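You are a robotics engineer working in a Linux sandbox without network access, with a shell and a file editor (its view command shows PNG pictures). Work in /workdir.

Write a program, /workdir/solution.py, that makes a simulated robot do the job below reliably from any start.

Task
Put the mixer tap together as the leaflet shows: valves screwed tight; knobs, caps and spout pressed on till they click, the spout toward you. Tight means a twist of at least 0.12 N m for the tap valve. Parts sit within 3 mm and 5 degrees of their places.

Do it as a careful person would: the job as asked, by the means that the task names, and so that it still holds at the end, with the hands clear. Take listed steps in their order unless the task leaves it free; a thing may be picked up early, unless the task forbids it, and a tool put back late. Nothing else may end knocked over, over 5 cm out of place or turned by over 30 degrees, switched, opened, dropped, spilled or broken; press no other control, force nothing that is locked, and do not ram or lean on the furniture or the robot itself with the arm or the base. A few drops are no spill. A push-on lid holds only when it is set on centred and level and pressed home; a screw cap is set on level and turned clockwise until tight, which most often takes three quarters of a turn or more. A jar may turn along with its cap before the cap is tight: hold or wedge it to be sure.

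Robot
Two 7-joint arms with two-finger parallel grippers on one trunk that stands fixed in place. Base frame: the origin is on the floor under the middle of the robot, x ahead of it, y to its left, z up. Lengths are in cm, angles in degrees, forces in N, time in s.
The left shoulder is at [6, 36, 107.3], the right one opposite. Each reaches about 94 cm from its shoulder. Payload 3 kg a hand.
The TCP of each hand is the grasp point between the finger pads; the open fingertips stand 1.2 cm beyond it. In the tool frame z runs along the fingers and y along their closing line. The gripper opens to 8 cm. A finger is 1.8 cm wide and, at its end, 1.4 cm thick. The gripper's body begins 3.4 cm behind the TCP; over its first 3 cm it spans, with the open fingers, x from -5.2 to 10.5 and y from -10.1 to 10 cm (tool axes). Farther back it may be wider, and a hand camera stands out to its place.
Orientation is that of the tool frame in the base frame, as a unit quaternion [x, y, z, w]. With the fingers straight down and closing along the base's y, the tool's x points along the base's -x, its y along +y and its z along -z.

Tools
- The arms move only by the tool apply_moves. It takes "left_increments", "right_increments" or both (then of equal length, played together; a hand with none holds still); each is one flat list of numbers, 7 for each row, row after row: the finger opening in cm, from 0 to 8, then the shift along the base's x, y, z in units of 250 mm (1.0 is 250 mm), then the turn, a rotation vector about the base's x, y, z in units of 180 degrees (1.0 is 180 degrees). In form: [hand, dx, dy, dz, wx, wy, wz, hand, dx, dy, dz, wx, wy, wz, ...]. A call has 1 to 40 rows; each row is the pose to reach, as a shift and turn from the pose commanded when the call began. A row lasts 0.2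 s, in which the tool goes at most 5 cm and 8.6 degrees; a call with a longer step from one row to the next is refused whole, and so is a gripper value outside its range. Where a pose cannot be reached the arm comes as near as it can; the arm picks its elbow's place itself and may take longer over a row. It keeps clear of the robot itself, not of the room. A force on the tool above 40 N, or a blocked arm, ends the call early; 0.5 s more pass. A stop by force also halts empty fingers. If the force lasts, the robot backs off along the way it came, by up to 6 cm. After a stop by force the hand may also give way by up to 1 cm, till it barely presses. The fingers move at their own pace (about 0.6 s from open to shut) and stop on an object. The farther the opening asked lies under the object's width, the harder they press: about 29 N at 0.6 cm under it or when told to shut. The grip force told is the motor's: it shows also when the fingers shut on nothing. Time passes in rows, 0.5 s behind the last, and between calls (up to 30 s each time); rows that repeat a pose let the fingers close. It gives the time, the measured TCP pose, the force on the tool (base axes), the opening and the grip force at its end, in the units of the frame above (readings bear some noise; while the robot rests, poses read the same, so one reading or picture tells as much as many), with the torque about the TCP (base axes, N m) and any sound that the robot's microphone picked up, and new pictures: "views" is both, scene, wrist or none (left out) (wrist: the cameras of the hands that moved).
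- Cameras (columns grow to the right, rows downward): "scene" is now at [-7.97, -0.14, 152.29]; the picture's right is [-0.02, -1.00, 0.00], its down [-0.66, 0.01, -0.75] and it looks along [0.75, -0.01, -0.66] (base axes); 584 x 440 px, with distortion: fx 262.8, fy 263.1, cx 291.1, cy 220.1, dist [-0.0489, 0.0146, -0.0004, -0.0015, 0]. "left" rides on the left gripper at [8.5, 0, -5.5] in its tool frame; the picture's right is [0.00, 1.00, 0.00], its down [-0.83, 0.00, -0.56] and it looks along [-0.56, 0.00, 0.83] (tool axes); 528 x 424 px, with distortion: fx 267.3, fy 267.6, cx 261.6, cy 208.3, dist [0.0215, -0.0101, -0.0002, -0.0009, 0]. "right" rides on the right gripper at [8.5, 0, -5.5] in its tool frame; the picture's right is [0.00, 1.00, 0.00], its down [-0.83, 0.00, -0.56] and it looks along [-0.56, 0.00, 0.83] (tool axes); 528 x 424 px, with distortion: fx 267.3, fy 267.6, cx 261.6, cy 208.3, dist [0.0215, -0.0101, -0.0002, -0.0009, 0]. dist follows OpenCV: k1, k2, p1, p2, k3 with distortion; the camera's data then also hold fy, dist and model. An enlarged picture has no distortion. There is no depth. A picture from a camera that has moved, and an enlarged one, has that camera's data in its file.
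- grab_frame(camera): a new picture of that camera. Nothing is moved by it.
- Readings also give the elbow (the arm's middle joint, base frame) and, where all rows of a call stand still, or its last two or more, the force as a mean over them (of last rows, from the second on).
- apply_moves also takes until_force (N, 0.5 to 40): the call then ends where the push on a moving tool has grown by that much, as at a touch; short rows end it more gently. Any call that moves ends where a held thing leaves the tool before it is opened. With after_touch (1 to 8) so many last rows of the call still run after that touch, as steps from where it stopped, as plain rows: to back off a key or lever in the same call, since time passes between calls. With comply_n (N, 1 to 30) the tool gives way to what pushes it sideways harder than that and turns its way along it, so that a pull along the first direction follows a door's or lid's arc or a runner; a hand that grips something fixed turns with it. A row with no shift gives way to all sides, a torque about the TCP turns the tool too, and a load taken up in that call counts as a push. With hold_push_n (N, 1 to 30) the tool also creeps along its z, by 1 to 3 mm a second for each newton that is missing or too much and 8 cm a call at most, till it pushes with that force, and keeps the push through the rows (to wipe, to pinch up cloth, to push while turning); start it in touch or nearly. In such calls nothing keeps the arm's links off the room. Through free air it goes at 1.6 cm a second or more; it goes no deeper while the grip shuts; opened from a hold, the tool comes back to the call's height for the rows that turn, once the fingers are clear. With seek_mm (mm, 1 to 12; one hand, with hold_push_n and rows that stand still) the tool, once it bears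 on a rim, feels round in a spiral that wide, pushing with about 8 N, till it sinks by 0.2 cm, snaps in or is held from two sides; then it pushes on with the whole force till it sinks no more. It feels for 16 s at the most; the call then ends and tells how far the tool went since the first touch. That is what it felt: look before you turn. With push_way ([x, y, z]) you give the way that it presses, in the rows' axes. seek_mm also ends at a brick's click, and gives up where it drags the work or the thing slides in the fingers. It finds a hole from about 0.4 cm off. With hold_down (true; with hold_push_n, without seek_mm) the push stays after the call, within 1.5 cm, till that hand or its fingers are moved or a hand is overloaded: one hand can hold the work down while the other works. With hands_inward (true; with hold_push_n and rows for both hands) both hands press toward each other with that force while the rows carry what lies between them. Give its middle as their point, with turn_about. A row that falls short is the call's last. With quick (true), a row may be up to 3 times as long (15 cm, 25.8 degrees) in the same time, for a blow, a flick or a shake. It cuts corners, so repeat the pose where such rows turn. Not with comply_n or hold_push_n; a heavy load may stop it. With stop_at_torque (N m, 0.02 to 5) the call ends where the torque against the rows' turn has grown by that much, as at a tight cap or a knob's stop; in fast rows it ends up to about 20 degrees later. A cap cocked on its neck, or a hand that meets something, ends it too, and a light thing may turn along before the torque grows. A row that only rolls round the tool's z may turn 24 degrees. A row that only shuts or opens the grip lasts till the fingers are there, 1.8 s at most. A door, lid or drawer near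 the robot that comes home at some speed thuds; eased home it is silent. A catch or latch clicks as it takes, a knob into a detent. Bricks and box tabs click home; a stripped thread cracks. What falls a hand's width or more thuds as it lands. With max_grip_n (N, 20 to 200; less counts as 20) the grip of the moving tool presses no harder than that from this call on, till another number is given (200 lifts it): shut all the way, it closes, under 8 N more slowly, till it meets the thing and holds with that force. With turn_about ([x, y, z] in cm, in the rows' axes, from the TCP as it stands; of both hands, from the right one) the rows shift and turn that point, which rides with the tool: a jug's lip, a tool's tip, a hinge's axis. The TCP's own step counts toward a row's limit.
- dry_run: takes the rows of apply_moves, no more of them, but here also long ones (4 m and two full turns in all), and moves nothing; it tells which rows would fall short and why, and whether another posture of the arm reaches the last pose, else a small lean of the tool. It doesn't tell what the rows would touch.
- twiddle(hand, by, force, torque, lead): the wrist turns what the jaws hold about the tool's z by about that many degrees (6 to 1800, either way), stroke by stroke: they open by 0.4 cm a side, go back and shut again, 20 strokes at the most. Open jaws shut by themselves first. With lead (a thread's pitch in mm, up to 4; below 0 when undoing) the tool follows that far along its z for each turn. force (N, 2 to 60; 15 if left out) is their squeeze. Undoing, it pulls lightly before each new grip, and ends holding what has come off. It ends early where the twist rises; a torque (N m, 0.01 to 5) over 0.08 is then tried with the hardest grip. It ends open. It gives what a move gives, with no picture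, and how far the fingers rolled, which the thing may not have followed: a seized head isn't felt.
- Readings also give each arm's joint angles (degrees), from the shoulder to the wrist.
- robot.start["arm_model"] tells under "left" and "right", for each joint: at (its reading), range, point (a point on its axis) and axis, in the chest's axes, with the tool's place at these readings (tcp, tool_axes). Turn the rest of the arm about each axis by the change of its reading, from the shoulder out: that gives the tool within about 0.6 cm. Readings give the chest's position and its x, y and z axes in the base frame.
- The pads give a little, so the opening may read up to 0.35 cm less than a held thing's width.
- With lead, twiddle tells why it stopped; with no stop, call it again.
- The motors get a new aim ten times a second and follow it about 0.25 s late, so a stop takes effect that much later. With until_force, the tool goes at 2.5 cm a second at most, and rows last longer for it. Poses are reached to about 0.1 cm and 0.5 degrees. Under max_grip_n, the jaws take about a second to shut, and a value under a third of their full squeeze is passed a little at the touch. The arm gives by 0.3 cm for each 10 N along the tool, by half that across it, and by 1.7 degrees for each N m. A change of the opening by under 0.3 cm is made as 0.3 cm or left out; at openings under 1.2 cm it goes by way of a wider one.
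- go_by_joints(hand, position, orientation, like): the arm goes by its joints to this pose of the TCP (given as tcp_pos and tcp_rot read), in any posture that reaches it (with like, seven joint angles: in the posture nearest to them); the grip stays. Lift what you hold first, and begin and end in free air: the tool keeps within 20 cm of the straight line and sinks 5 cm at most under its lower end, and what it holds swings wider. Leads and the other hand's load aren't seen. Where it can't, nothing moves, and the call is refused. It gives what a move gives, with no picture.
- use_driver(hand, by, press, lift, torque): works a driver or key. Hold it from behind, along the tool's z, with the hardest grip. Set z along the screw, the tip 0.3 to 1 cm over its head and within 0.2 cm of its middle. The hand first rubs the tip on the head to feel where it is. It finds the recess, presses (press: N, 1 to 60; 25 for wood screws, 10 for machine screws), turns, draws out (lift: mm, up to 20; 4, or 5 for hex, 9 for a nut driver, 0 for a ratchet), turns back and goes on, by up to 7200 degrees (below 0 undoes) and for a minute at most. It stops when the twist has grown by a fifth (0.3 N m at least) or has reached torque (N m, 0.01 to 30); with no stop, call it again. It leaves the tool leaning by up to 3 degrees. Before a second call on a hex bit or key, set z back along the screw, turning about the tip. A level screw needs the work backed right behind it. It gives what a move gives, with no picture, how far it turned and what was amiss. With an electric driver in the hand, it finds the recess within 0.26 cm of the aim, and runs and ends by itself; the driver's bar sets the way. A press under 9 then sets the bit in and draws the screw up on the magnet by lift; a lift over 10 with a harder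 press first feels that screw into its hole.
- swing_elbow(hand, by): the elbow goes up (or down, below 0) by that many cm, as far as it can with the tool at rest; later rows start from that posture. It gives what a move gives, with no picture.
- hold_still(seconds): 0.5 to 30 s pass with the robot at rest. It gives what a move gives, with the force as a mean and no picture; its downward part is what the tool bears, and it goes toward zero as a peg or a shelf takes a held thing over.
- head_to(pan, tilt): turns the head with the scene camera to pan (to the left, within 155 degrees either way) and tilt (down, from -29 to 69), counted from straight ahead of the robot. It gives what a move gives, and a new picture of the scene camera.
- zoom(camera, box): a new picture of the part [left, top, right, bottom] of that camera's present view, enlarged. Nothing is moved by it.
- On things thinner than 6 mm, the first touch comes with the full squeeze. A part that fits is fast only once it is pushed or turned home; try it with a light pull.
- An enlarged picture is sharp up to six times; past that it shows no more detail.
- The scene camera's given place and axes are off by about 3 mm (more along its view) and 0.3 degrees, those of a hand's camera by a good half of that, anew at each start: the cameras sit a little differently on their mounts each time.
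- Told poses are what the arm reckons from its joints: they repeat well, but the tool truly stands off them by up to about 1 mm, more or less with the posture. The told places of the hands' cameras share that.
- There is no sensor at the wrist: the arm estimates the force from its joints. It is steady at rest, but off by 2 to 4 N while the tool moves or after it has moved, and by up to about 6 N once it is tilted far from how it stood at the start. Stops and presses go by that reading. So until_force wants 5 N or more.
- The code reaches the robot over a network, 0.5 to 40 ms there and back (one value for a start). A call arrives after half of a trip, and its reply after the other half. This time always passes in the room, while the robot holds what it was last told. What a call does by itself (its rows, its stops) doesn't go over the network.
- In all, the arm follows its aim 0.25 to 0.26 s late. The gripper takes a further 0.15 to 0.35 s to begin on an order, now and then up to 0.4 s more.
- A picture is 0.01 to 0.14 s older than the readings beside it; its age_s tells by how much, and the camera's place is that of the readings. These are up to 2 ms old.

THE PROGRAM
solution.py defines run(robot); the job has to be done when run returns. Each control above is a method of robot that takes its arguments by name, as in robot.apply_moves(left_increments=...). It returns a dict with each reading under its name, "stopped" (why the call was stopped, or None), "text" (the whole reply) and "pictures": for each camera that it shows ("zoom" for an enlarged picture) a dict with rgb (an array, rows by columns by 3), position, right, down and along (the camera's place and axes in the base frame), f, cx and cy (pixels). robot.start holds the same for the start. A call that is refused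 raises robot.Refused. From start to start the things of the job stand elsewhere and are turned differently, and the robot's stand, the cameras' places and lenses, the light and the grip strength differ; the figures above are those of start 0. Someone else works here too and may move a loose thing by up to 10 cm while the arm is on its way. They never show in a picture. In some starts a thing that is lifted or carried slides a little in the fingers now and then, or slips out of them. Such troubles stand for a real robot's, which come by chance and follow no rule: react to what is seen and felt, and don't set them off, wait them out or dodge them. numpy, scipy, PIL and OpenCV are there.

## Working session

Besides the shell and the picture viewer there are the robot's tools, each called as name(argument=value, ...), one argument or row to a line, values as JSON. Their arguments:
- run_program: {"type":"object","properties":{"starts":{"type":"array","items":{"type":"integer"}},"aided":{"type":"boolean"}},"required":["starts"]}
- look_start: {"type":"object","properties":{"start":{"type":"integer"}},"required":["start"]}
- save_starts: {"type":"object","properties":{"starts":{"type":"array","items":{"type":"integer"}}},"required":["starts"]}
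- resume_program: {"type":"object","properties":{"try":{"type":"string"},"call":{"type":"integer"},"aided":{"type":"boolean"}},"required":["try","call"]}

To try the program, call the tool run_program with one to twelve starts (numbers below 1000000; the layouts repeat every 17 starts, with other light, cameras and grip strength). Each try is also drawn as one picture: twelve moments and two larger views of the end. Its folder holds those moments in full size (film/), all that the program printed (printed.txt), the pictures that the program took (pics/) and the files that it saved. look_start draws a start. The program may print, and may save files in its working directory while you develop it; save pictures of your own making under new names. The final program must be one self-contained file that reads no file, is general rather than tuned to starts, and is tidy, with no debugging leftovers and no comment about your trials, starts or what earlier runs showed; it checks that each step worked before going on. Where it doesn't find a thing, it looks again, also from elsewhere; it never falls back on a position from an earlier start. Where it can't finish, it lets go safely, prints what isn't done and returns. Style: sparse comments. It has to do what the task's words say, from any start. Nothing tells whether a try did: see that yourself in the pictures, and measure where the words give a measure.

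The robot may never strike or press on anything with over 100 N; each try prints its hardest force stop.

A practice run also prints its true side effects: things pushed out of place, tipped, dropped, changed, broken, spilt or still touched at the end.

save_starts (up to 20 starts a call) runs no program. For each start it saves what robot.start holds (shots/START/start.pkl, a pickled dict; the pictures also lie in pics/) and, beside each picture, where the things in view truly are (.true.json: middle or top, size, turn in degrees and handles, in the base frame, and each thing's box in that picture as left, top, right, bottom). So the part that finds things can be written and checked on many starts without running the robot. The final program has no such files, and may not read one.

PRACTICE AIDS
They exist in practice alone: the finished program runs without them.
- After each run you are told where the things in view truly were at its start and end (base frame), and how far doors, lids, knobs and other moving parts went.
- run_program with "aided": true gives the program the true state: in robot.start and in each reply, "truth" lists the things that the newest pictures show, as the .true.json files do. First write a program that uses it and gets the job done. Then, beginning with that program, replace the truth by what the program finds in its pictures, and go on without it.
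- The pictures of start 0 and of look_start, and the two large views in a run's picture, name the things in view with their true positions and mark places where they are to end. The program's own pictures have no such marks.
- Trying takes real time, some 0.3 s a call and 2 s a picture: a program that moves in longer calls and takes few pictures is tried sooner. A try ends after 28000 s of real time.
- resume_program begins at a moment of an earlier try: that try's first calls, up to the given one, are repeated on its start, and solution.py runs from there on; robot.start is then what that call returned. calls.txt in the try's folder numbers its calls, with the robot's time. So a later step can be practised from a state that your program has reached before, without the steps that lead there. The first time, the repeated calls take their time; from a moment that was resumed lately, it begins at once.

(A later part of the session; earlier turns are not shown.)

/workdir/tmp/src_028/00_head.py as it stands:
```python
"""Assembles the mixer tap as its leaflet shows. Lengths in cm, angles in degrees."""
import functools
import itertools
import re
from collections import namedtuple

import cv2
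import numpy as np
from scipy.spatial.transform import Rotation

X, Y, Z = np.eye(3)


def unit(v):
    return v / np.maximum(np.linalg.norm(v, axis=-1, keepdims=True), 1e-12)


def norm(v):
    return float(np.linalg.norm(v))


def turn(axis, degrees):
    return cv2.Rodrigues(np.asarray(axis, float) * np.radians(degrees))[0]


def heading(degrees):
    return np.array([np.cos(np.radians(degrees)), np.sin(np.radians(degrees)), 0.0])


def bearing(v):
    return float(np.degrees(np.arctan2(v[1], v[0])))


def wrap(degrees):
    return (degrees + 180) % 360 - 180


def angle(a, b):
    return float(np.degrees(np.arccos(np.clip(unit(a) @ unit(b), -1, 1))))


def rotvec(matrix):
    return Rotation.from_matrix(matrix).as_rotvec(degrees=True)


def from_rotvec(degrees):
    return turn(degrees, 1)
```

```bash
cd /workdir && cat build.sh && wc -l src/*.py x9.py && cat x9.py && ls runs* 2>/dev/null | tail -5; ls
```

```text
#!/bin/bash
# build.sh [extra files]: solution.py = src + extra
cd /workdir; for f in src/*.py "$@"; do cat $f; echo; echo; done > solution.py; python -c "import ast;ast.parse(open('/workdir/solution.py').read())"
    48 src/00_head.py
    26 src/05_dev.py
   154 src/10_view.py
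   215 src/20_solid.py
    45 src/22_fit.py
   119 src/25_parts.py
   136 src/27_find.py
   112 src/30_arm.py
   124 src/35_room.py
   290 src/40_hand.py
   119 src/50_grips.py
   166 src/60_bench.py
   195 src/70_plan.py
   198 src/75_scout.py
   234 src/80_job.py
   184 src/85_fitter.py
   165 src/90_job.py
    34 x9.py
  2564 total
def run(robot):
    job = Job(robot); rng = np.random.default_rng(int(abs(robot.start['left_tcp_pos'][1]) * 100))
    for hand in job.hands:
        hand.calibrate(); hand.grip = 8.0
    job.park(*job.hands); job.find_bench(); b = job.bench; job.clue = b.tap.p
    for step, mode in zip(STEPS[4:6], ['off', 'lean'] if rng.random() < .5 else ['none', 'off']):
        try:
            job.persist(lambda: job.holder() or job.advance(step))
            hand = job.holder(); thing = hand.load
            note("mode", mode, thing.kind.name)
            if mode == 'lean':
                inward = b.rack.r[:, 1] * np.sign(b.rack.r[:, 1] @ (b.tap.p - b.rack.p))
                hand.line(hand.pose + inward * rng.uniform(0.6, 1.1)); hand.line(hand.pose + -2.6 * Z)
                for o in (2.2, 2.8, 3.7): hand.jaws(max(o, hand.opening))
                try: job.lose(thing, 'was dropped')
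                except Trouble: pass
                hand.jaws(4.5); job.recover()
            if mode == 'off':
                old = job.secure
                def secure(hand, thing, step, foot):
                    hand.line(hand.pose + 7 * Z, step=2.5); job.inspect(hand, thing, step, foot)
                    hand.line(hand.pose + -7 * Z); hand.jaws(3.2)
                    hand.line(hand.pose + 0.1 * Z)
                    job.secure = old; old(hand, thing, step, foot)
                lg = job.let_go
                def let_go(hand):
                    if hand.pose.p[2] > 80:
                        hand.line(hand.pose + 0.3 * Z); hand.line(hand.pose + rng.uniform(0.3, 0.6) * heading(rng.uniform(0, 360)) + -0.25 * Z); job.let_go = lg
                    lg(hand)
                job.let_go = let_go
            job.persist(lambda: job.advance(step))
        except Trouble as t:
            print('failed', t); break
    job.withdraw()
036_start6
037_start1
037_start26
037_start3
037_start4
__pycache__
an.py
build.sh
dev.py
ed.py
geo.py
lib0.py
mont.py
no.py
notes.txt
ov.py
ov.txt
pics
runs
sh.py
shots
solution.py
src
start0
sv
t1.py
t10.py
t11.py
t12.py
t13.py
t14.py
t15.py
t16.py
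t17.py
t18.py
t19.py
t2.py
t20.py
t3.py
t4.py
t5.py
t6.py
t7.py
t8.py
t9.py
taps.pkl
tmp
x1.py
x2.py
x3.py
x4.py
x5.py
x6.py
x7.py
x8.py
x9.py
```

run_program(
  starts=[26,1,3,4,9,5],
  aided=true,
)

```text
start 26: the program ran to its end; ended at 534 s after 264 calls; force stops 0; side effects: none; picture: runs/038_start26/film.png
truly, at the start (base frame, cm): valve seal middle [71.8, -36.2, 76.4], turned 177.0 degrees; valve seal middle [76.8, -36.4, 76.4], turned 177.0 degrees; spout ring middle [81.8, -36.7, 76.4], turned 177.0 degrees; spout collar middle [60.1, -20.3, 74.6], turned 59.0 degrees; flow insert middle [63.4, -13.4, 74.8], turned -61.0 degrees; washer jumper middle [59.2, 4.9, 75.4], turned 29.0 degrees; valve shroud middle [75.4, 15.8, 76.1], turned -143.0 degrees; washer jumper middle [61.0, -35.9, 75.4], turned 126.0 degrees; valve shroud middle [83.8, -21.3, 76.1], turned -160.0 degrees; tap valve middle [64.1, 24.0, 75.1], turned -35.0 degrees; tap knob middle [86.3, -4.2, 75.5], turned 67.0 degrees; red index cap middle [60.1, 16.2, 74.8], turned -169.0 degrees; tap valve middle [69.1, 1.0, 75.3], turned 32.0 degrees; tap knob middle [67.4, 16.9, 75.5], turned 72.0 degrees; blue index cap middle [64.6, -7.1, 74.8], turned 86.0 degrees; swan-neck spout middle [91.1, -37.1, 83.1], turned 87.0 degrees
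truly, at the end (base frame, cm): valve seal middle [74.8, -11.8, 81.0], turned -128.0 degrees; spout ring middle [81.8, -36.7, 76.4], turned 177.0 degrees; spout collar middle [60.1, -20.3, 74.6], turned 59.0 degrees; flow insert middle [63.4, -13.4, 74.8], turned -61.0 degrees; washer jumper middle [59.2, 4.9, 75.4], turned 29.0 degrees; valve shroud middle [75.4, 15.8, 76.1], turned -143.0 degrees; washer jumper middle [61.0, -35.9, 75.4], turned 126.0 degrees; valve shroud middle [83.8, -21.3, 76.1], turned -160.0 degrees; tap valve middle [64.1, 24.0, 75.1], turned -35.0 degrees; tap knob middle [86.3, -4.2, 75.5], turned 67.0 degrees; red index cap middle [60.1, 16.2, 74.8], turned -169.0 degrees; tap valve middle [69.1, 1.0, 75.3], turned 32.0 degrees; tap knob middle [67.4, 16.9, 75.5], turned 72.0 degrees; blue index cap middle [64.6, -7.1, 74.8], turned 86.0 degrees; swan-neck spout middle [91.1, -37.1, 83.1], turned 87.0 degrees; battery middle [61.0, 64.2, 76.5], turned 180.0 degrees
Trying again: the valve seal isn't on its post.
Trying again: the valve seal can't be found.
Trying again: the valve seal can't be found.

start 1: the program ran to its end; ended at 938 s after 463 calls; force stops 0; side effects: none; picture: runs/038_start1/film.png
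truly, at the start (base frame, cm): valve seal middle [42.0, 0.1, 76.4], turned 130.0 degrees; valve seal middle [45.2, -3.8, 76.4], turned 130.0 degrees; spout ring middle [48.4, -7.6, 76.4], turned 130.0 degrees; spout collar middle [75.6, 37.1, 74.6], turned 81.0 degrees; flow insert middle [59.5, 28.4, 74.8], turned -46.0 degrees; washer jumper middle [48.4, 20.5, 75.4], turned 71.0 degrees; valve shroud middle [81.1, 21.7, 76.1], turned 27.0 degrees; washer jumper middle [45.9, 13.3, 75.4], turned 34.0 degrees; valve shroud middle [62.9, 4.8, 76.1], turned -102.0 degrees; tap valve middle [72.3, 13.2, 75.1], turned 175.0 degrees; tap knob middle [84.4, 30.6, 75.5], turned -158.0 degrees; red index cap middle [81.2, 43.6, 74.8], turned 61.0 degrees; tap valve middle [57.8, 34.7, 75.1], turned 139.0 degrees; tap knob middle [76.2, 51.5, 75.5], turned -109.0 degrees; blue index cap middle [36.2, 7.2, 74.8], turned 101.0 degrees; swan-neck spout middle [54.4, -14.7, 83.1], turned 40.0 degrees
truly, at the end (base frame, cm): valve seal middle [69.6, 27.3, 81.0], turned 180.0 degrees; valve seal middle [45.2, -3.8, 76.4], turned 130.0 degrees; spout collar middle [75.6, 37.1, 74.6], turned 81.0 degrees; flow insert middle [59.5, 28.4, 74.8], turned -46.0 degrees; washer jumper middle [48.4, 20.5, 75.4], turned 71.0 degrees; valve shroud middle [81.1, 21.7, 76.1], turned 27.0 degrees; washer jumper middle [45.9, 13.3, 75.4], turned 34.0 degrees; valve shroud middle [62.9, 4.8, 76.1], turned -102.0 degrees; tap valve middle [72.3, 13.2, 75.1], turned 175.0 degrees; tap knob middle [84.4, 30.6, 75.5], turned -158.0 degrees; red index cap middle [81.2, 43.6, 74.8], turned 61.0 degrees; tap valve middle [57.8, 34.7, 75.1], turned 139.0 degrees; tap knob middle [76.2, 51.5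, 75.5], turned -109.0 degrees; blue index cap middle [36.2, 7.2, 74.8], turned 101.0 degrees; swan-neck spout middle [54.4, -14.7, 83.1], turned 40.0 degrees; leaflet middle [70.8, -58.1, 87.3], turned 45.0 degrees
Trying again: the valve seal isn't on its post.
Trying again: the valve seal can't be found.
Trying again: the valve seal can't be found.
Trying again: the valve seal can't be found.
Trying again: the valve seal can't be found.
failed the valve seal can't be found

start 3: the program ran to its end; ended at 884 s after 352 calls; force stops 1, the hardest at 40 N; side effects: none; picture: runs/038_start3/film.png
truly, at the start (base frame, cm): valve seal middle [34.4, -7.0, 76.4], turned 98.0 degrees; valve seal middle [35.1, -11.9, 76.4], turned 98.0 degrees; spout ring middle [35.9, -16.9, 76.4], turned 98.0 degrees; spout collar middle [54.4, 4.4, 74.6], turned -101.0 degrees; flow insert middle [44.0, -3.6, 74.8], turned -95.0 degrees; washer jumper middle [46.7, 9.0, 75.4], turned -101.0 degrees; valve shroud middle [70.6, -17.7, 76.1], turned 30.0 degrees; washer jumper middle [55.0, -14.8, 75.4], turned -48.0 degrees; valve shroud middle [55.9, -21.7, 76.1], turned -100.0 degrees; tap valve middle [63.5, -20.3, 75.1], turned -103.0 degrees; tap knob middle [90.7, -16.9, 75.5], turned -125.0 degrees; red index cap middle [84.1, -1.3, 74.8], turned -137.0 degrees; tap valve middle [46.3, -19.0, 75.1], turned -23.0 degrees; tap knob middle [80.5, 9.9, 75.5], turned 57.0 degrees; blue index cap middle [48.1, -12.9, 74.8], turned -59.0 degrees; swan-neck spout middle [37.2, -26.1, 83.1], turned 8.0 degrees
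truly, at the end (base frame, cm): valve seal middle [34.3, -7.0, 76.4], turned 99.0 degrees; valve seal middle [35.2, -12.3, 77.7], turned 99.0 degrees; spout ring middle [35.8, -16.9, 76.4], turned 98.0 degrees; spout collar middle [54.4, 4.4, 74.6], turned -101.0 degrees; flow insert middle [44.0, -3.6, 74.8], turned -95.0 degrees; washer jumper middle [46.7, 9.0, 75.4], turned -101.0 degrees; valve shroud middle [70.6, -17.7, 76.1], turned 30.0 degrees; washer jumper middle [55.0, -14.8, 75.4], turned -48.0 degrees; valve shroud middle [55.9, -21.7, 76.1], turned -100.0 degrees; tap valve middle [63.5, -20.3, 75.1], turned -103.0 degrees; tap knob middle [90.7, -16.9, 75.5], turned -125.0 degrees; red index cap middle [84.1, -1.3, 74.8], turned -137.0 degrees; tap valve middle [46.3, -19.0, 75.1], turned -23.0 degrees; tap knob middle [80.5, 9.9, 75.5], turned 57.0 degrees; blue index cap middle [48.1, -12.9, 74.8], turned -59.0 degrees; swan-neck spout middle [37.1, -26.1, 83.1], turned 8.0 degrees
Trying again: the jaws didn't close on the valve seal.
Trying again: the valve seal is no longer where it was.
Trying again: the valve seal can't be found.
Trying again: the valve seal can't be found.
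Trying again: the valve seal can't be found.
failed the valve seal can't be found

start 4: the program ran to its end; ended at 1008 s after 484 calls; force stops 1, the hardest at 40 N; side effects: none; picture: runs/038_start4/film.png
truly, at the start (base frame, cm): valve seal middle [75.8, -24.3, 76.4], turned 171.0 degrees; valve seal middle [80.7, -25.1, 76.4], turned 171.0 degrees; spout ring middle [85.7, -25.9, 76.4], turned 171.0 degrees; spout collar middle [73.5, 21.7, 74.6], turned -116.0 degrees; flow insert middle [79.8, 24.4, 74.8], turned -170.0 degrees; washer jumper middle [84.6, -8.0, 75.4], turned -14.0 degrees; valve shroud middle [80.5, 18.6, 76.1], turned -92.0 degrees; washer jumper middle [72.8, -14.3, 75.4], turned 174.0 degrees; valve shroud middle [88.5, 10.2, 76.1], turned -9.0 degrees; tap valve middle [84.5, 30.5, 75.1], turned -117.0 degrees; tap knob middle [62.8, 13.4, 75.5], turned 17.0 degrees; red index cap middle [65.2, 24.0, 74.8], turned -82.0 degrees; tap valve middle [67.7, 2.6, 75.1], turned 134.0 degrees; tap knob middle [69.8, 30.6, 75.5], turned 42.0 degrees; blue index cap middle [78.3, -11.2, 74.8], turned -15.0 degrees; swan-neck spout middle [94.8, -27.4, 83.1], turned 81.0 degrees
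truly, at the end (base frame, cm): valve seal middle [74.7, -1.9, 81.0], turned -126.0 degrees; spout collar middle [73.5, 21.7, 74.6], turned -116.0 degrees; flow insert middle [79.8, 24.4, 74.8], turned -170.0 degrees; washer jumper middle [84.6, -8.0, 75.4], turned -14.0 degrees; valve shroud middle [80.5, 18.6, 76.1], turned -92.0 degrees; valve shroud middle [88.5, 10.2, 76.1], turned -9.0 degrees; tap valve middle [84.5, 30.5, 75.1], turned -117.0 degrees; tap knob middle [62.8, 13.4, 75.5], turned 17.0 degrees; red index cap middle [65.2, 24.0, 74.8], turned -82.0 degrees; tap valve middle [67.7, 2.6, 75.1], turned 134.0 degrees; tap knob middle [69.8, 30.6, 75.5], turned 42.0 degrees; blue index cap middle [78.3, -11.2, 74.8], turned -15.0 degrees; swan-neck spout middle [94.8, -27.4, 83.1], turned 81.0 degrees; igniter button cap middle [61.0, 65.6, 75.6], turned 180.0 degrees; hob knob middle [61.2, 55.2, 75.2], turned -110.0 degrees; battery middle [61.0, 74.2, 76.5], turned 180.0 degrees
Trying again: the valve seal isn't on its post.
Trying again: the valve seal can't be found.
Trying again: the valve seal can't be found.
Trying again: the valve seal can't be found.
Trying again: the valve seal can't be found.
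failed the valve seal can't be found

start 9: the program ran to its end; ended at 910 s after 411 calls; force stops 0; side effects: none; picture: runs/038_start9/film.png
truly, at the start (base frame, cm): valve seal middle [71.8, -36.2, 76.4], turned 177.0 degrees; valve seal middle [76.8, -36.4, 76.4], turned 177.0 degrees; spout ring middle [81.8, -36.7, 76.4], turned 177.0 degrees; spout collar middle [60.1, -20.3, 74.6], turned 59.0 degrees; flow insert middle [63.4, -13.4, 74.8], turned -61.0 degrees; washer jumper middle [59.2, 4.9, 75.4], turned 29.0 degrees; valve shroud middle [75.4, 15.8, 76.1], turned -143.0 degrees; washer jumper middle [61.0, -35.9, 75.4], turned 126.0 degrees; valve shroud middle [83.8, -21.3, 76.1], turned -160.0 degrees; tap valve middle [64.1, 24.0, 75.1], turned -35.0 degrees; tap knob middle [86.3, -4.2, 75.5], turned 67.0 degrees; red index cap middle [60.1, 16.2, 74.8], turned -169.0 degrees; tap valve middle [69.1, 1.0, 75.3], turned 32.0 degrees; tap knob middle [67.4, 16.9, 75.5], turned 72.0 degrees; blue index cap middle [64.6, -7.1, 74.8], turned 86.0 degrees; swan-neck spout middle [91.1, -37.1, 83.1], turned 87.0 degrees
truly, at the end (base frame, cm): valve seal middle [76.8, -36.4, 76.4], turned 177.0 degrees; spout ring middle [81.8, -36.7, 76.4], turned 177.0 degrees; spout collar middle [60.1, -20.3, 74.6], turned 59.0 degrees; flow insert middle [63.4, -13.4, 74.8], turned -61.0 degrees; washer jumper middle [59.2, 4.9, 75.4], turned 29.0 degrees; valve shroud middle [75.4, 15.8, 76.1], turned -143.0 degrees; washer jumper middle [61.0, -35.9, 75.4], turned 126.0 degrees; valve shroud middle [83.8, -21.3, 76.1], turned -160.0 degrees; tap valve middle [64.1, 24.0, 75.1], turned -35.0 degrees; tap knob middle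 [86.3, -4.2, 75.5], turned 67.0 degrees; red index cap middle [60.1, 16.2, 74.8], turned -169.0 degrees; tap valve middle [69.1, 1.0, 75.3], turned 32.0 degrees; tap knob middle [67.4, 16.9, 75.5], turned 72.0 degrees; blue index cap middle [64.6, -7.1, 74.8], turned 86.0 degrees; swan-neck spout middle [91.1, -37.1, 83.1], turned 87.0 degrees; battery middle [61.0, 64.2, 76.5], turned 180.0 degrees
Trying again: the valve seal isn't on its post.
Trying again: the valve seal can't be found.
Trying again: the valve seal can't be found.
Trying again: the valve seal can't be found.
Trying again: the valve seal can't be found.
failed the valve seal can't be found

start 5: the program ran to its end; ended at 1122 s after 440 calls; force stops 0; side effects: none; picture: runs/038_start5/film.png
truly, at the start (base frame, cm): valve seal middle [72.2, -17.1, 76.4], turned 165.0 degrees; valve seal middle [77.0, -18.3, 76.4], turned 165.0 degrees; spout ring middle [81.9, -19.6, 76.4], turned 165.0 degrees; spout collar middle [66.0, 12.6, 74.6], turned 93.0 degrees; flow insert middle [88.0, 26.1, 74.8], turned 102.0 degrees; washer jumper middle [61.9, -7.8, 75.4], turned -129.0 degrees; valve shroud middle [85.7, 33.6, 76.1], turned 57.0 degrees; washer jumper middle [64.2, -22.4, 75.4], turned 102.0 degrees; valve shroud middle [62.9, -14.2, 76.1], turned -141.0 degrees; tap valve middle [64.7, 33.4, 75.1], turned 57.0 degrees; tap knob middle [83.1, 10.6, 75.5], turned 59.0 degrees; red index cap middle [62.8, 19.4, 74.8], turned -121.0 degrees; tap valve middle [65.7, -2.1, 75.1], turned 102.0 degrees; tap knob middle [58.9, 45.6, 75.5], turned 153.0 degrees; blue index cap middle [61.1, 3.0, 74.8], turned 96.0 degrees; swan-neck spout middle [90.8, -22.0, 83.1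], turned 75.0 degrees
truly, at the end (base frame, cm): valve seal middle [66.5, 5.7, 74.2], turned -83.0 degrees; spout collar middle [66.4, 5.8, 74.6], turned 93.0 degrees; flow insert middle [88.0, 26.1, 74.8], turned 102.0 degrees; valve shroud middle [85.7, 33.6, 76.1], turned 57.0 degrees; valve shroud middle [62.9, -14.2, 76.1], turned -141.0 degrees; tap valve middle [64.7, 33.4, 75.1], turned 57.0 degrees; tap knob middle [83.1, 10.6, 75.5], turned 59.0 degrees; red index cap middle [62.8, 19.4, 74.8], turned -121.0 degrees; tap valve middle [65.7, -2.1, 75.1], turned 102.0 degrees; tap knob middle [58.9, 45.6, 75.5], turned 153.0 degrees; blue index cap middle [61.1, 3.0, 74.8], turned 96.0 degrees; swan-neck spout middle [90.8, -22.0, 83.1], turned 75.0 degrees; igniter button cap middle [61.0, 65.6, 75.6], turned 180.0 degrees; hob knob middle [61.2, 55.2, 75.2], turned -110.0 degrees; battery middle [61.0, 74.2, 76.5], turned -180.0 degrees
Trying again: the valve seal slipped out of the hand.
Trying again: the valve seal can't be found.
Trying again: the valve seal can't be found.
Trying again: the valve seal can't be found.
Trying again: the valve seal is no longer where it was.
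failed the valve seal is no longer where it was
```

```bash
cd /workdir && cat src/00_head.py src/05_dev.py src/10_view.py src/20_solid.py src/22_fit.py
```

```text
"""Assembles the mixer tap as its leaflet shows. Lengths in cm, angles in degrees."""
import contextlib
import functools
import itertools
import re
from collections import namedtuple

import cv2
import numpy as np
from scipy.spatial.transform import Rotation

X, Y, Z = np.eye(3)


def unit(v):
    return v / np.maximum(np.linalg.norm(v, axis=-1, keepdims=True), 1e-12)


def norm(v):
    return float(np.linalg.norm(v))


def turn(axis, degrees):
    return cv2.Rodrigues(np.asarray(axis, float) * np.radians(degrees))[0]


def heading(degrees):
    return np.array([np.cos(np.radians(degrees)), np.sin(np.radians(degrees)), 0.0])


def bearing(v):
    return float(np.degrees(np.arctan2(v[1], v[0])))


def wrap(degrees):
    return (degrees + 180) % 360 - 180


def angle(a, b):
    return float(np.degrees(np.arccos(np.clip(unit(a) @ unit(b), -1, 1))))


def rotvec(matrix):
    return Rotation.from_matrix(matrix).as_rotvec(degrees=True)


def from_rotvec(degrees):
    return turn(degrees, 1)
import time as _time
np.set_printoptions(precision=3, suppress=True, linewidth=200)
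_N = [0]
def note(*a, pics=()):
    _N[0] += 1
    with open('notes.txt', 'a') as f: print(_N[0], *[round(float(x), 3) if isinstance(x, (float, np.floating)) else x for x in a], file=f)
    ims = []
    for v, *sets in pics:
        im = np.ascontiguousarray(v.rgb.clip(0, 255).astype(np.uint8))
        for pts, col in zip(sets, ((0, 255, 255), (255, 0, 255), (0, 255, 0))):
            for u in v.project(pts):
                if abs(u).max() < 5000: cv2.circle(im, (int(u[0] * 8), int(u[1] * 8)), 4, col, -1, cv2.LINE_AA, 3)
        ims.append(cv2.copyMakeBorder(im[:900], 0, max(0, 425 - im.shape[0]), 0, 0, 0))
    if ims:
        cv2.imwrite(f"n{_N[0]:03d}_{str(a[0]).replace(' ', '_')}.jpg", np.hstack(ims)[..., ::-1], [1, 88])
def drawn(views, shape, pose):
    return [(v, pose.apply(outline(v, shape, pose, 0.12)[0])) for v in views]
def brief(r):
    return [l[:170] for l in r['text'].split('\n') if not any(l.startswith(k) for k in ('left_','right_','chest','head','time_s','truth','left joints','right joints'))]
def tru(hand, kind, near):
    T = [t for t in hand.readings.get('truth') or [] if t['name'] == kind.name]
    if not T: return ''
    t = min(T, key=lambda t: norm(t['centre'] - near.p)); return f"TRUE d{(t['centre'] - near.apply(kind.middle if kind is not SPOUT else [4.35, 0, 7.8])).round(2)} tilt {t['tilt']}"
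_T0 = _time.time()
import resource as _res
def hand_time(job): return f"q={[int(h.reading('joint angles')[2]) for h in job.hands]} mb={_res.getrusage(0).ru_maxrss//1024} t={job.hands[0].readings['time_s']:.0f} real={_time.time() - _T0:.0f} cpu={_time.process_time():.0f}"
# ---------------------------------------------------------------- pictures

# Colours as the shift of log(red / green) and log(blue / green) from the table's wood.
PAINTS = {"wood": (0, 0), "grey": (-0.19, 0.26), "red": (0.6, 0.16), "blue": (-0.42, 0.72),
          "green": (-0.52, -0.14), "brass": (0.06, -0.4)}


class View:
    """An undistorted picture with its camera and cached edge and colour maps."""

    def __init__(self, pic):
        self.rgb = np.asarray(pic["rgb"], np.float32)
        self.pos = np.array(pic["position"], float)
        self.axes = np.array([pic["right"], pic["down"], pic["along"]], float)
        self.f = float(pic["f"])
        self.c = np.array([pic["cx"], pic["cy"]], float) - 0.5
        self.size = np.array(self.rgb.shape[1::-1])
        self.screens = []
        self.cache = {}

    def blocked(self, pts):
        """Which points lie behind one of the screens: (pose, shape) of things in the way."""
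        hidden = np.zeros(len(pts), bool)
        for pose, shape in self.screens:
            hidden |= shape.hides(pose.local(pts), pose.local(self.pos))
        return hidden

    def project(self, pts):
        v = (pts - self.pos) @ self.axes.T
        return self.f * v[..., :2] / np.maximum(v[..., 2:], 1e-3) + self.c

    def on_level(self, px, z):
        d = (np.asarray(px, float) - self.c) / self.f @ self.axes[:2] + self.axes[2]
        return self.pos + d * ((z - self.pos[2]) / np.minimum(d[..., 2:], -1e-3))

    def scale(self, point):
        return self.f / max((point - self.pos) @ self.axes[2], 1e-3)

    def inside(self, px, margin=2):
        return np.all((px > margin) & (px < self.size - 1 - margin), axis=-1)

    def log(self, blur):
        key = ("log", blur)
        if key not in self.cache:
            self.cache[key] = np.log(cv2.GaussianBlur(self.rgb, (0, 0), blur) + 14)
        return self.cache[key]

    def field(self, blur):
        """Edge direction as a doubled angle, with a strength that saturates at one."""
        key = ("field", blur)
        if key not in self.cache:
            img = self.log(blur)
            mean = img.mean(2, keepdims=True)
            img = mean + 2 * (img - mean)
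            gx = cv2.Sobel(img, cv2.CV_32F, 1, 0, scale=blur / 8)
            gy = cv2.Sobel(img, cv2.CV_32F, 0, 1, scale=blur / 8)
            xx, yy, xy = (gx * gx).sum(2), (gy * gy).sum(2), (gx * gy).sum(2)
            total = xx + yy + 1e-9
            ridge = np.sqrt(total)
            peak = cv2.dilate(ridge, np.ones((2 * int(round(1.5 * blur)) + 1,) * 2, np.uint8))
            gain = (ridge / peak) ** 2 / (total + 0.04 ** 2)
            self.cache[key] = np.dstack([(xx - yy) * gain, 2 * xy * gain])
        return self.cache[key]

    def paint(self, colour):
        """A mask of the pixels that have this colour."""
        if colour not in self.cache:
            img = self.log(1.0)
            tint, light = img[..., ::2] - img[..., 1:2], img.mean(2)
            woody = (np.abs(tint - [0.22, -0.31]) < [0.15, 0.17]).all(2)
            known = woody.mean() > 0.1
            tint -= np.median(tint[woody], axis=0) if known else np.float32([0.22, -0.29])
            light = light - (np.median(light[woody]) if known else 4.8)
            nearest = np.argmin([((tint - np.float32(p)) ** 2).sum(2) for p in PAINTS.values()], axis=0)
            nearest[self.rgb.max(2) == 0] = len(PAINTS)
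            masks = {name: nearest == i for i, name in enumerate(PAINTS)}
            around = cv2.morphologyEx(light, cv2.MORPH_CLOSE, np.ones((41, 41), np.uint8))
            masks["black"] = (nearest <= 1) & (light < around - 0.35) & (light < -0.25)
            masks["white"] = masks["grey"] & ~masks["black"]
            self.cache.update({name: mask.astype(np.float32) for name, mask in masks.items()})
        return self.cache[colour]

    def painted(self, colour, pts):
        """The share of the points that show this colour."""
        return sample(self.paint(colour), self.project(pts)).mean(-1)

    def normals(self, pts, tangents):
        d = self.project(pts + 0.01 * tangents) - self.project(pts)
        return unit(np.stack([-d[..., 1], d[..., 0]], -1))

    def support(self, pts, tangents, blur, shifts=np.zeros((1, 3))):
        """How well the picture shows an edge at each model point, from -1 to 1, for each shift."""
        n = self.normals(pts, tangents)
        e = sample(self.field(max(1, round(2 * blur) / 2)), self.project(pts + shifts[:, None]))
        return e[..., 0] * (n[..., 0] ** 2 - n[..., 1] ** 2) + e[..., 1] * 2 * n[..., 0] * n[..., 1]

    def snap(self, pts, tangents, reach):
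        """The nearest strong edge across each model point: pixel, normal, weight."""
        px, n = self.project(pts), self.normals(pts, tangents)
        t = np.arange(-reach - 1, reach + 1.01, 0.5)
        along = np.stack([-n[:, 1], n[:, 0]], -1)
        line = px[:, None] + t[:, None] * n[:, None]
        img = self.cache.setdefault("root", np.sqrt(cv2.GaussianBlur(self.rgb, (0, 0), 0.8) + 14))
        prof = sum(sample(img, line + k * along[:, None]) for k in (-1.5, 0, 1.5)) / 3
        g = np.linalg.norm(prof[:, 2:] - prof[:, :-2], axis=2)
        t = t[1:-1]
        peak = (g[:, 1:-1] >= g[:, 2:]) & (g[:, 1:-1] > g[:, :-2])
        k = np.argmax(g[:, 1:-1] * peak * np.exp(-(t[1:-1] / reach) ** 2), axis=1) + 1
        i = np.arange(len(px))
        a, b, c = g[i, k - 1], g[i, k], g[i, k + 1]
        offset = t[k] + 0.25 * np.clip((a - c) / np.minimum(a - 2 * b + c, -1e-9), -1, 1)
        weight = b ** 2 / (b ** 2 + 0.3 ** 2) * peak[i, k - 1] * self.inside(px, reach + 2)
        return px + offset[:, None] * n, n, weight


def panorama(tiles):
    """One picture from enlarged parts of the same view."""
    f = max(t["f"] for t in tiles)
    corners = np.array([(np.array([[0, 0], t["rgb"].shape[1::-1]]) - [t["cx"], t["cy"]]) * f / t["f"] for t in tiles])
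    origin = np.floor(corners[:, 0].min(0))
    size = tuple(int(c) for c in corners[:, 1].max(0) - origin)
    rgb = np.zeros(size[::-1] + (3,), np.uint8)
    for tile, corner in zip(tiles, corners):
        k = f / tile["f"]
        warp = np.column_stack([k * np.eye(2), corner[0] - origin + (k - 1) / 2])
        cv2.warpAffine(np.ascontiguousarray(tile["rgb"], np.uint8), warp, size, rgb, borderMode=cv2.BORDER_TRANSPARENT)
    return View(dict(tiles[0], rgb=rgb, f=f, cx=-origin[0], cy=-origin[1]))


def sample(img, px):
    flat = np.asarray(px, np.float32).reshape(-1, 2)
    count = len(flat)
    flat = np.concatenate([flat, np.zeros((1000 - count % 1000, 2), np.float32)]).reshape(-1, 1000, 2)
    out = cv2.remap(img, flat, None, cv2.INTER_LINEAR, borderMode=cv2.BORDER_CONSTANT)
    return out.reshape((-1,) + img.shape[2:])[:count].reshape(px.shape[:-1] + img.shape[2:])


def polish(items, x, slack, reach):
    """One robust least-squares step toward the edges. items: (view, x -> points and tangents)."""
    found = [view.snap(*model(x), reach) for view, model in items]
    weight = np.concatenate([f[2] for f in found])
    stiffness = np.maximum(np.asarray(slack, float), 1e-4) ** -2

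    def misses(y):
        return np.concatenate([((view.project(model(y)[0]) - px) * n).sum(1)
                               for (view, model), (px, n, _) in zip(items, found)])

    r = misses(x)
    jac = np.stack([(misses(x + 1e-3 * e) - r) / 1e-3 for e in np.eye(len(x))], 1)
    step = np.zeros(len(x))
    for _ in range(5):
        w = 0.1 * weight / (1 + ((r + jac @ step) / (0.35 * reach)) ** 2)
        step = -np.linalg.solve(jac.T @ (jac * w[:, None]) + np.diag(stiffness), jac.T @ (w * r) + x * stiffness)
    return x + step
# ---------------------------------------------------------------- shapes

def frame(axis):
    """A rotation whose third column is the given axis."""
    z = unit(np.asarray(axis, float))
    x = unit(np.cross(Y if abs(z[1]) < 0.9 else X, z))
    return np.column_stack([x, np.cross(z, x), z])


class Pose:
    """A place and an orientation; a @ b is b expressed outside of a."""

    def __init__(self, p, r=np.eye(3)):
        self.p, self.r = np.array(p, float), np.array(r, float)

    def __matmul__(self, other):
        return Pose(self.apply(other.p), self.r @ other.r)

    def __add__(self, shift):
        return Pose(self.p + shift, self.r)

    def apply(self, pts):
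        return np.asarray(pts, float) @ self.r.T + self.p

    def local(self, pts):
        return (pts - self.p) @ self.r

    def inverse(self):
        return Pose(-self.p @ self.r, self.r.T)

    @property
    def axis(self):
        return self.r[:, 2]


def about(pose, point, rot):
    """The pose turned about a point."""
    return Pose(point + rot @ (pose.p - point), rot @ pose.r)


def segment(a, b, spacing):
    a, b = np.array(a, float), np.array(b, float)
    count = max(2, int(norm(b - a) / spacing))
    return a + np.outer((np.arange(count) + 0.5) / count, b - a), np.tile(unit(b - a), (count, 1))


def joined(pieces):
    return tuple(np.concatenate(column) for column in zip(*pieces))


class Solid:
    """A turned shape from its closed (radius, height) profile; a third entry marks a soft corner."""
    CELL = 0.01

    def __init__(self, *profile):
        self.profile = np.array([p[:2] for p in profile], float)
        self.sharp = np.array([len(p) == 2 and p[0] > 0 for p in profile])
        self.radius, self.top = self.profile.max(0)
        self.foot, self.middle = self.profile[:, 1].min(), self.top / 2 * Z
        cells = np.round((self.profile - [0, self.foot]) / self.CELL).astype(np.int32) + [0, 4]
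        mask = np.zeros(cells.max(0)[::-1] + 5, np.uint8)
        cv2.fillPoly(mask, [cells], 1)
        self.mask = cv2.erode(mask, np.ones((3, 3), np.uint8)).astype(bool)

    def contains(self, pts):
        r = np.hypot(pts[..., 0], pts[..., 1]) / self.CELL + 0.5
        h = (pts[..., 2] - self.foot) / self.CELL + 4.5
        rows, cols = self.mask.shape
        return self.mask[np.clip(h, 0, rows - 1).astype(int), np.clip(r, 0, cols - 1).astype(int)]

    def hides(self, pts, eye):
        steps = np.concatenate([np.arange(0.03, 0.5, 0.03), np.arange(0.5, 7, 0.08)])
        return self.contains(pts[:, None] + steps[:, None] * unit(eye - pts)[:, None]).any(1)

    def lines(self, eye, spacing):
        """Creases and silhouettes as pieces of (points, tangents)."""
        pieces = []
        for i, (r, h) in enumerate(self.profile):
            if self.sharp[i]:
                a = np.linspace(0, 2 * np.pi, max(10, int(2 * np.pi * r / spacing)), endpoint=False)
                c, s = np.cos(a), np.sin(a)
                pieces.append((np.stack([r * c, r * s, h + 0 * a], 1), np.stack([-s, c, 0 * a], 1)))
            j = (i + 1) % len(self.profile)
            r2, h2 = self.profile[j]
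            if h2 - h > 0.25 and r > 0 and (self.sharp[i] or self.sharp[j] or abs(unit(eye)[2]) < 0.5):
                cos = (r + (r2 - r) / (h2 - h) * (eye[2] - h)) / max(np.hypot(*eye[:2]), 1e-6)
                for side in (-1, 1) if abs(cos) < 0.97 else ():
                    out = heading(bearing(eye) + side * np.degrees(np.arccos(cos)))
                    pieces.append(segment(r * out + h * Z, r2 * out + h2 * Z, spacing))
        return pieces

    def edges(self, eye, spacing):
        """Edge points that show from the eye, with their tangents, in the shape's own axes."""
        pts, tangents = joined(self.lines(eye, spacing))
        shown = ~self.hides(pts, eye)
        return pts[shown], tangents[shown]

    def section(self):
        """The corners of the narrowest cut through the axis."""
        return np.vstack([self.profile, self.profile * [-1, 1]])

    def skin(self):
        """Points all over the surface."""
        ring = np.vstack([segment([*a, 0], [*b, 0], 0.25)[0]
                          for a, b in zip(self.profile, np.roll(self.profile, 1, 0))] +
                         [np.pad(self.profile, ((0, 0), (0, 1)))])
        return np.vstack([np.outer(ring[:, 0], heading(a)) + np.outer(ring[:, 1], Z) for a in range(0, 360, 10)])


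class Nut(Solid):
    """A turned shape with a hexagonal stretch whose flats face along y."""

    def __init__(self, flats, low, high, *profile):
        super().__init__(*profile)
        self.flats, self.span = flats, (low, high)

    def contains(self, pts):
        across = np.abs(pts @ np.array([heading(a) for a in (30, 90, 150)]).T).max(-1)
        between = (pts[..., 2] > self.span[0]) & (pts[..., 2] < self.span[1] - 0.01)
        return super().contains(pts) | (between & (across < self.flats / 2 - 0.01))

    def section(self):
        return np.vstack([super().section(), list(itertools.product((-self.flats / 2, self.flats / 2), self.span))])

    def skin(self):
        corner, (low, high) = self.flats / np.sqrt(3), self.span
        return np.vstack([super().skin(), Solid((0, low), (corner, low), (corner, high), (0, high)).skin()])

    def lines(self, eye, spacing):
        corners = [self.flats / np.sqrt(3) * heading(a) for a in range(0, 420, 60)]
        low, high = (h * Z for h in self.span)
        pieces = super().lines(eye, spacing)
        for a, b in zip(corners, corners[1:]):
            pieces += [segment(a + low, a + high, spacing), segment(a + high, b + high, spacing)]
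        return pieces


class SwanNeck(Solid):
    """A turned foot with a tube that rises from it and arches over toward x."""

    def __init__(self, bore, rise, bend, outlet, *profile):
        super().__init__(*profile)
        self.tube, self.rise, self.bend = bore, rise, bend
        self.middle = np.array([bend, 0, (rise + bend + bore) / 2])
        a = np.radians(np.arange(0, 181, 3))
        arch = (np.stack([bend - bend * np.cos(a), 0 * a, rise + bend * np.sin(a)], 1),
                np.stack([np.sin(a), 0 * a, np.cos(a)], 1))
        self.spine = joined([segment(self.top * Z, rise * Z, 0.25), arch,
                             segment([2 * bend, 0, rise], [2 * bend, 0, outlet], 0.25)])

    def lines(self, eye, spacing):
        pts, tangents = self.spine
        side = self.tube * unit(np.cross(tangents, eye - pts))
        return super().lines(eye, spacing) + [(pts + side, tangents), (pts - side, tangents)]

    def hides(self, pts, eye):
        ray, to = unit(eye - pts), self.spine[0] - pts[:, None]
        along = np.maximum((to * ray[:, None]).sum(2), 0)
        gap = np.linalg.norm(to - along[..., None] * ray[:, None], axis=2).min(1)
        return super().hides(pts, eye) | (gap < 0.9 * self.tube)

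    def skin(self):
        pts, tangents = self.spine
        return np.vstack([super().skin()] + [pts + 1.1 * self.tube * (c * Y + s * np.cross(tangents, Y))
                                             for c, s, _ in map(heading, range(0, 360, 20))])


class Squashed:
    """A soft shape pressed together along its y."""

    def __init__(self, shape, share):
        self.shape, self.scale = shape, np.array([1, share, 1])
        self.radius, self.top = shape.radius, shape.top

    def edges(self, eye, spacing):
        pts, tangents = self.shape.edges(eye / self.scale, spacing)
        return pts * self.scale, unit(tangents * self.scale)

    def hides(self, pts, eye):
        return self.shape.hides(pts / self.scale, eye / self.scale)


class Blocks:
    """Boxes given by their low and high corners."""

    def __init__(self, boxes):
        self.boxes = np.array(boxes, float)

    def edges(self, eye, spacing):
        return np.zeros((0, 3)), np.zeros((0, 3))

    def hides(self, pts, eye):
        ray = (eye - pts)[:, None, None] + 1e-9
        crossings = np.sort((self.boxes - pts[:, None, None]) / ray, axis=2)
        enter, leave = crossings[:, :, 0].max(2), crossings[:, :, 1].min(2)
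        return ((enter < leave) & (leave > 0) & (enter < 1)).any(1)


class Group:
    """Shapes fixed to each other, each with its offset."""

    def __init__(self, *members):
        self.members = [(np.array(offset, float), shape) for offset, shape in members]

    def edges(self, eye, spacing):
        pieces = []
        for offset, shape in self.members:
            pts, tangents = shape.edges(eye - offset, spacing)
            pieces.append((pts + offset, tangents))
        pts, tangents = joined(pieces)
        shown = ~self.hides(pts, eye)
        return pts[shown], tangents[shown]

    def hides(self, pts, eye):
        return np.any([shape.hides(pts - offset, eye - offset) for offset, shape in self.members], axis=0)
def outline(view, shape, pose, spacing):
    """The shape's edge points that the view can show, in the shape's axes."""
    pts, tangents = shape.edges(pose.local(view.pos), spacing)
    world = pose.apply(pts)
    shown = view.inside(view.project(world)) & ~view.blocked(world)
    return pts[shown], tangents[shown]


def grid(*spans, step):
    return np.array(list(itertools.product(*[np.arange(-s, s + 1e-6, step) if s else [0.0] for s in spans])))


def search(views, shape, poses, shifts, blur, bonus=0.0, spacing=0.25):
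    """The best of the given poses and shifts, with its share of supported edge."""
    best = -1.0, poses[0]
    for pose in poses:
        total, count = np.zeros(len(shifts)), 0
        for view in views:
            pts, tangents = outline(view, shape, pose, spacing)
            if len(pts):
                total += view.support(pose.apply(pts), tangents @ pose.r.T, blur * view.scale(pose.p), shifts).sum(1)
                count += len(pts)
        total = total / max(count, 1) + bonus
        k = np.argmax(total)
        if count > 8 and total[k] > best[0]:
            best = total[k], pose + shifts[k]
    return best


def refine(views, shape, pose, slack, basis=np.eye(3), reaches=(6, 4, 3, 2)):
    """The fitted pose and its support. slack: play in shift and turn along the basis' axes."""
    def moved(x):
        return Pose(pose.p + basis @ x[:3], from_rotvec(basis @ x[3:]) @ pose.r)

    def model(pts, tangents):
        return lambda x: (moved(x).apply(pts), tangents @ moved(x).r.T)

    x = np.zeros(6)
    for reach in reaches:
        shown = [(view, outline(view, shape, moved(x), 0.1)) for view in views]
        items = [(view, model(*edges)) for view, edges in shown if len(edges[0]) > 8]
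        if not items:
            return 0.0, pose
        x = polish(items, x, slack, reach)
    return float(np.concatenate([view.support(*m(x), 1.5)[0] for view, m in items]).mean()), moved(x)
```

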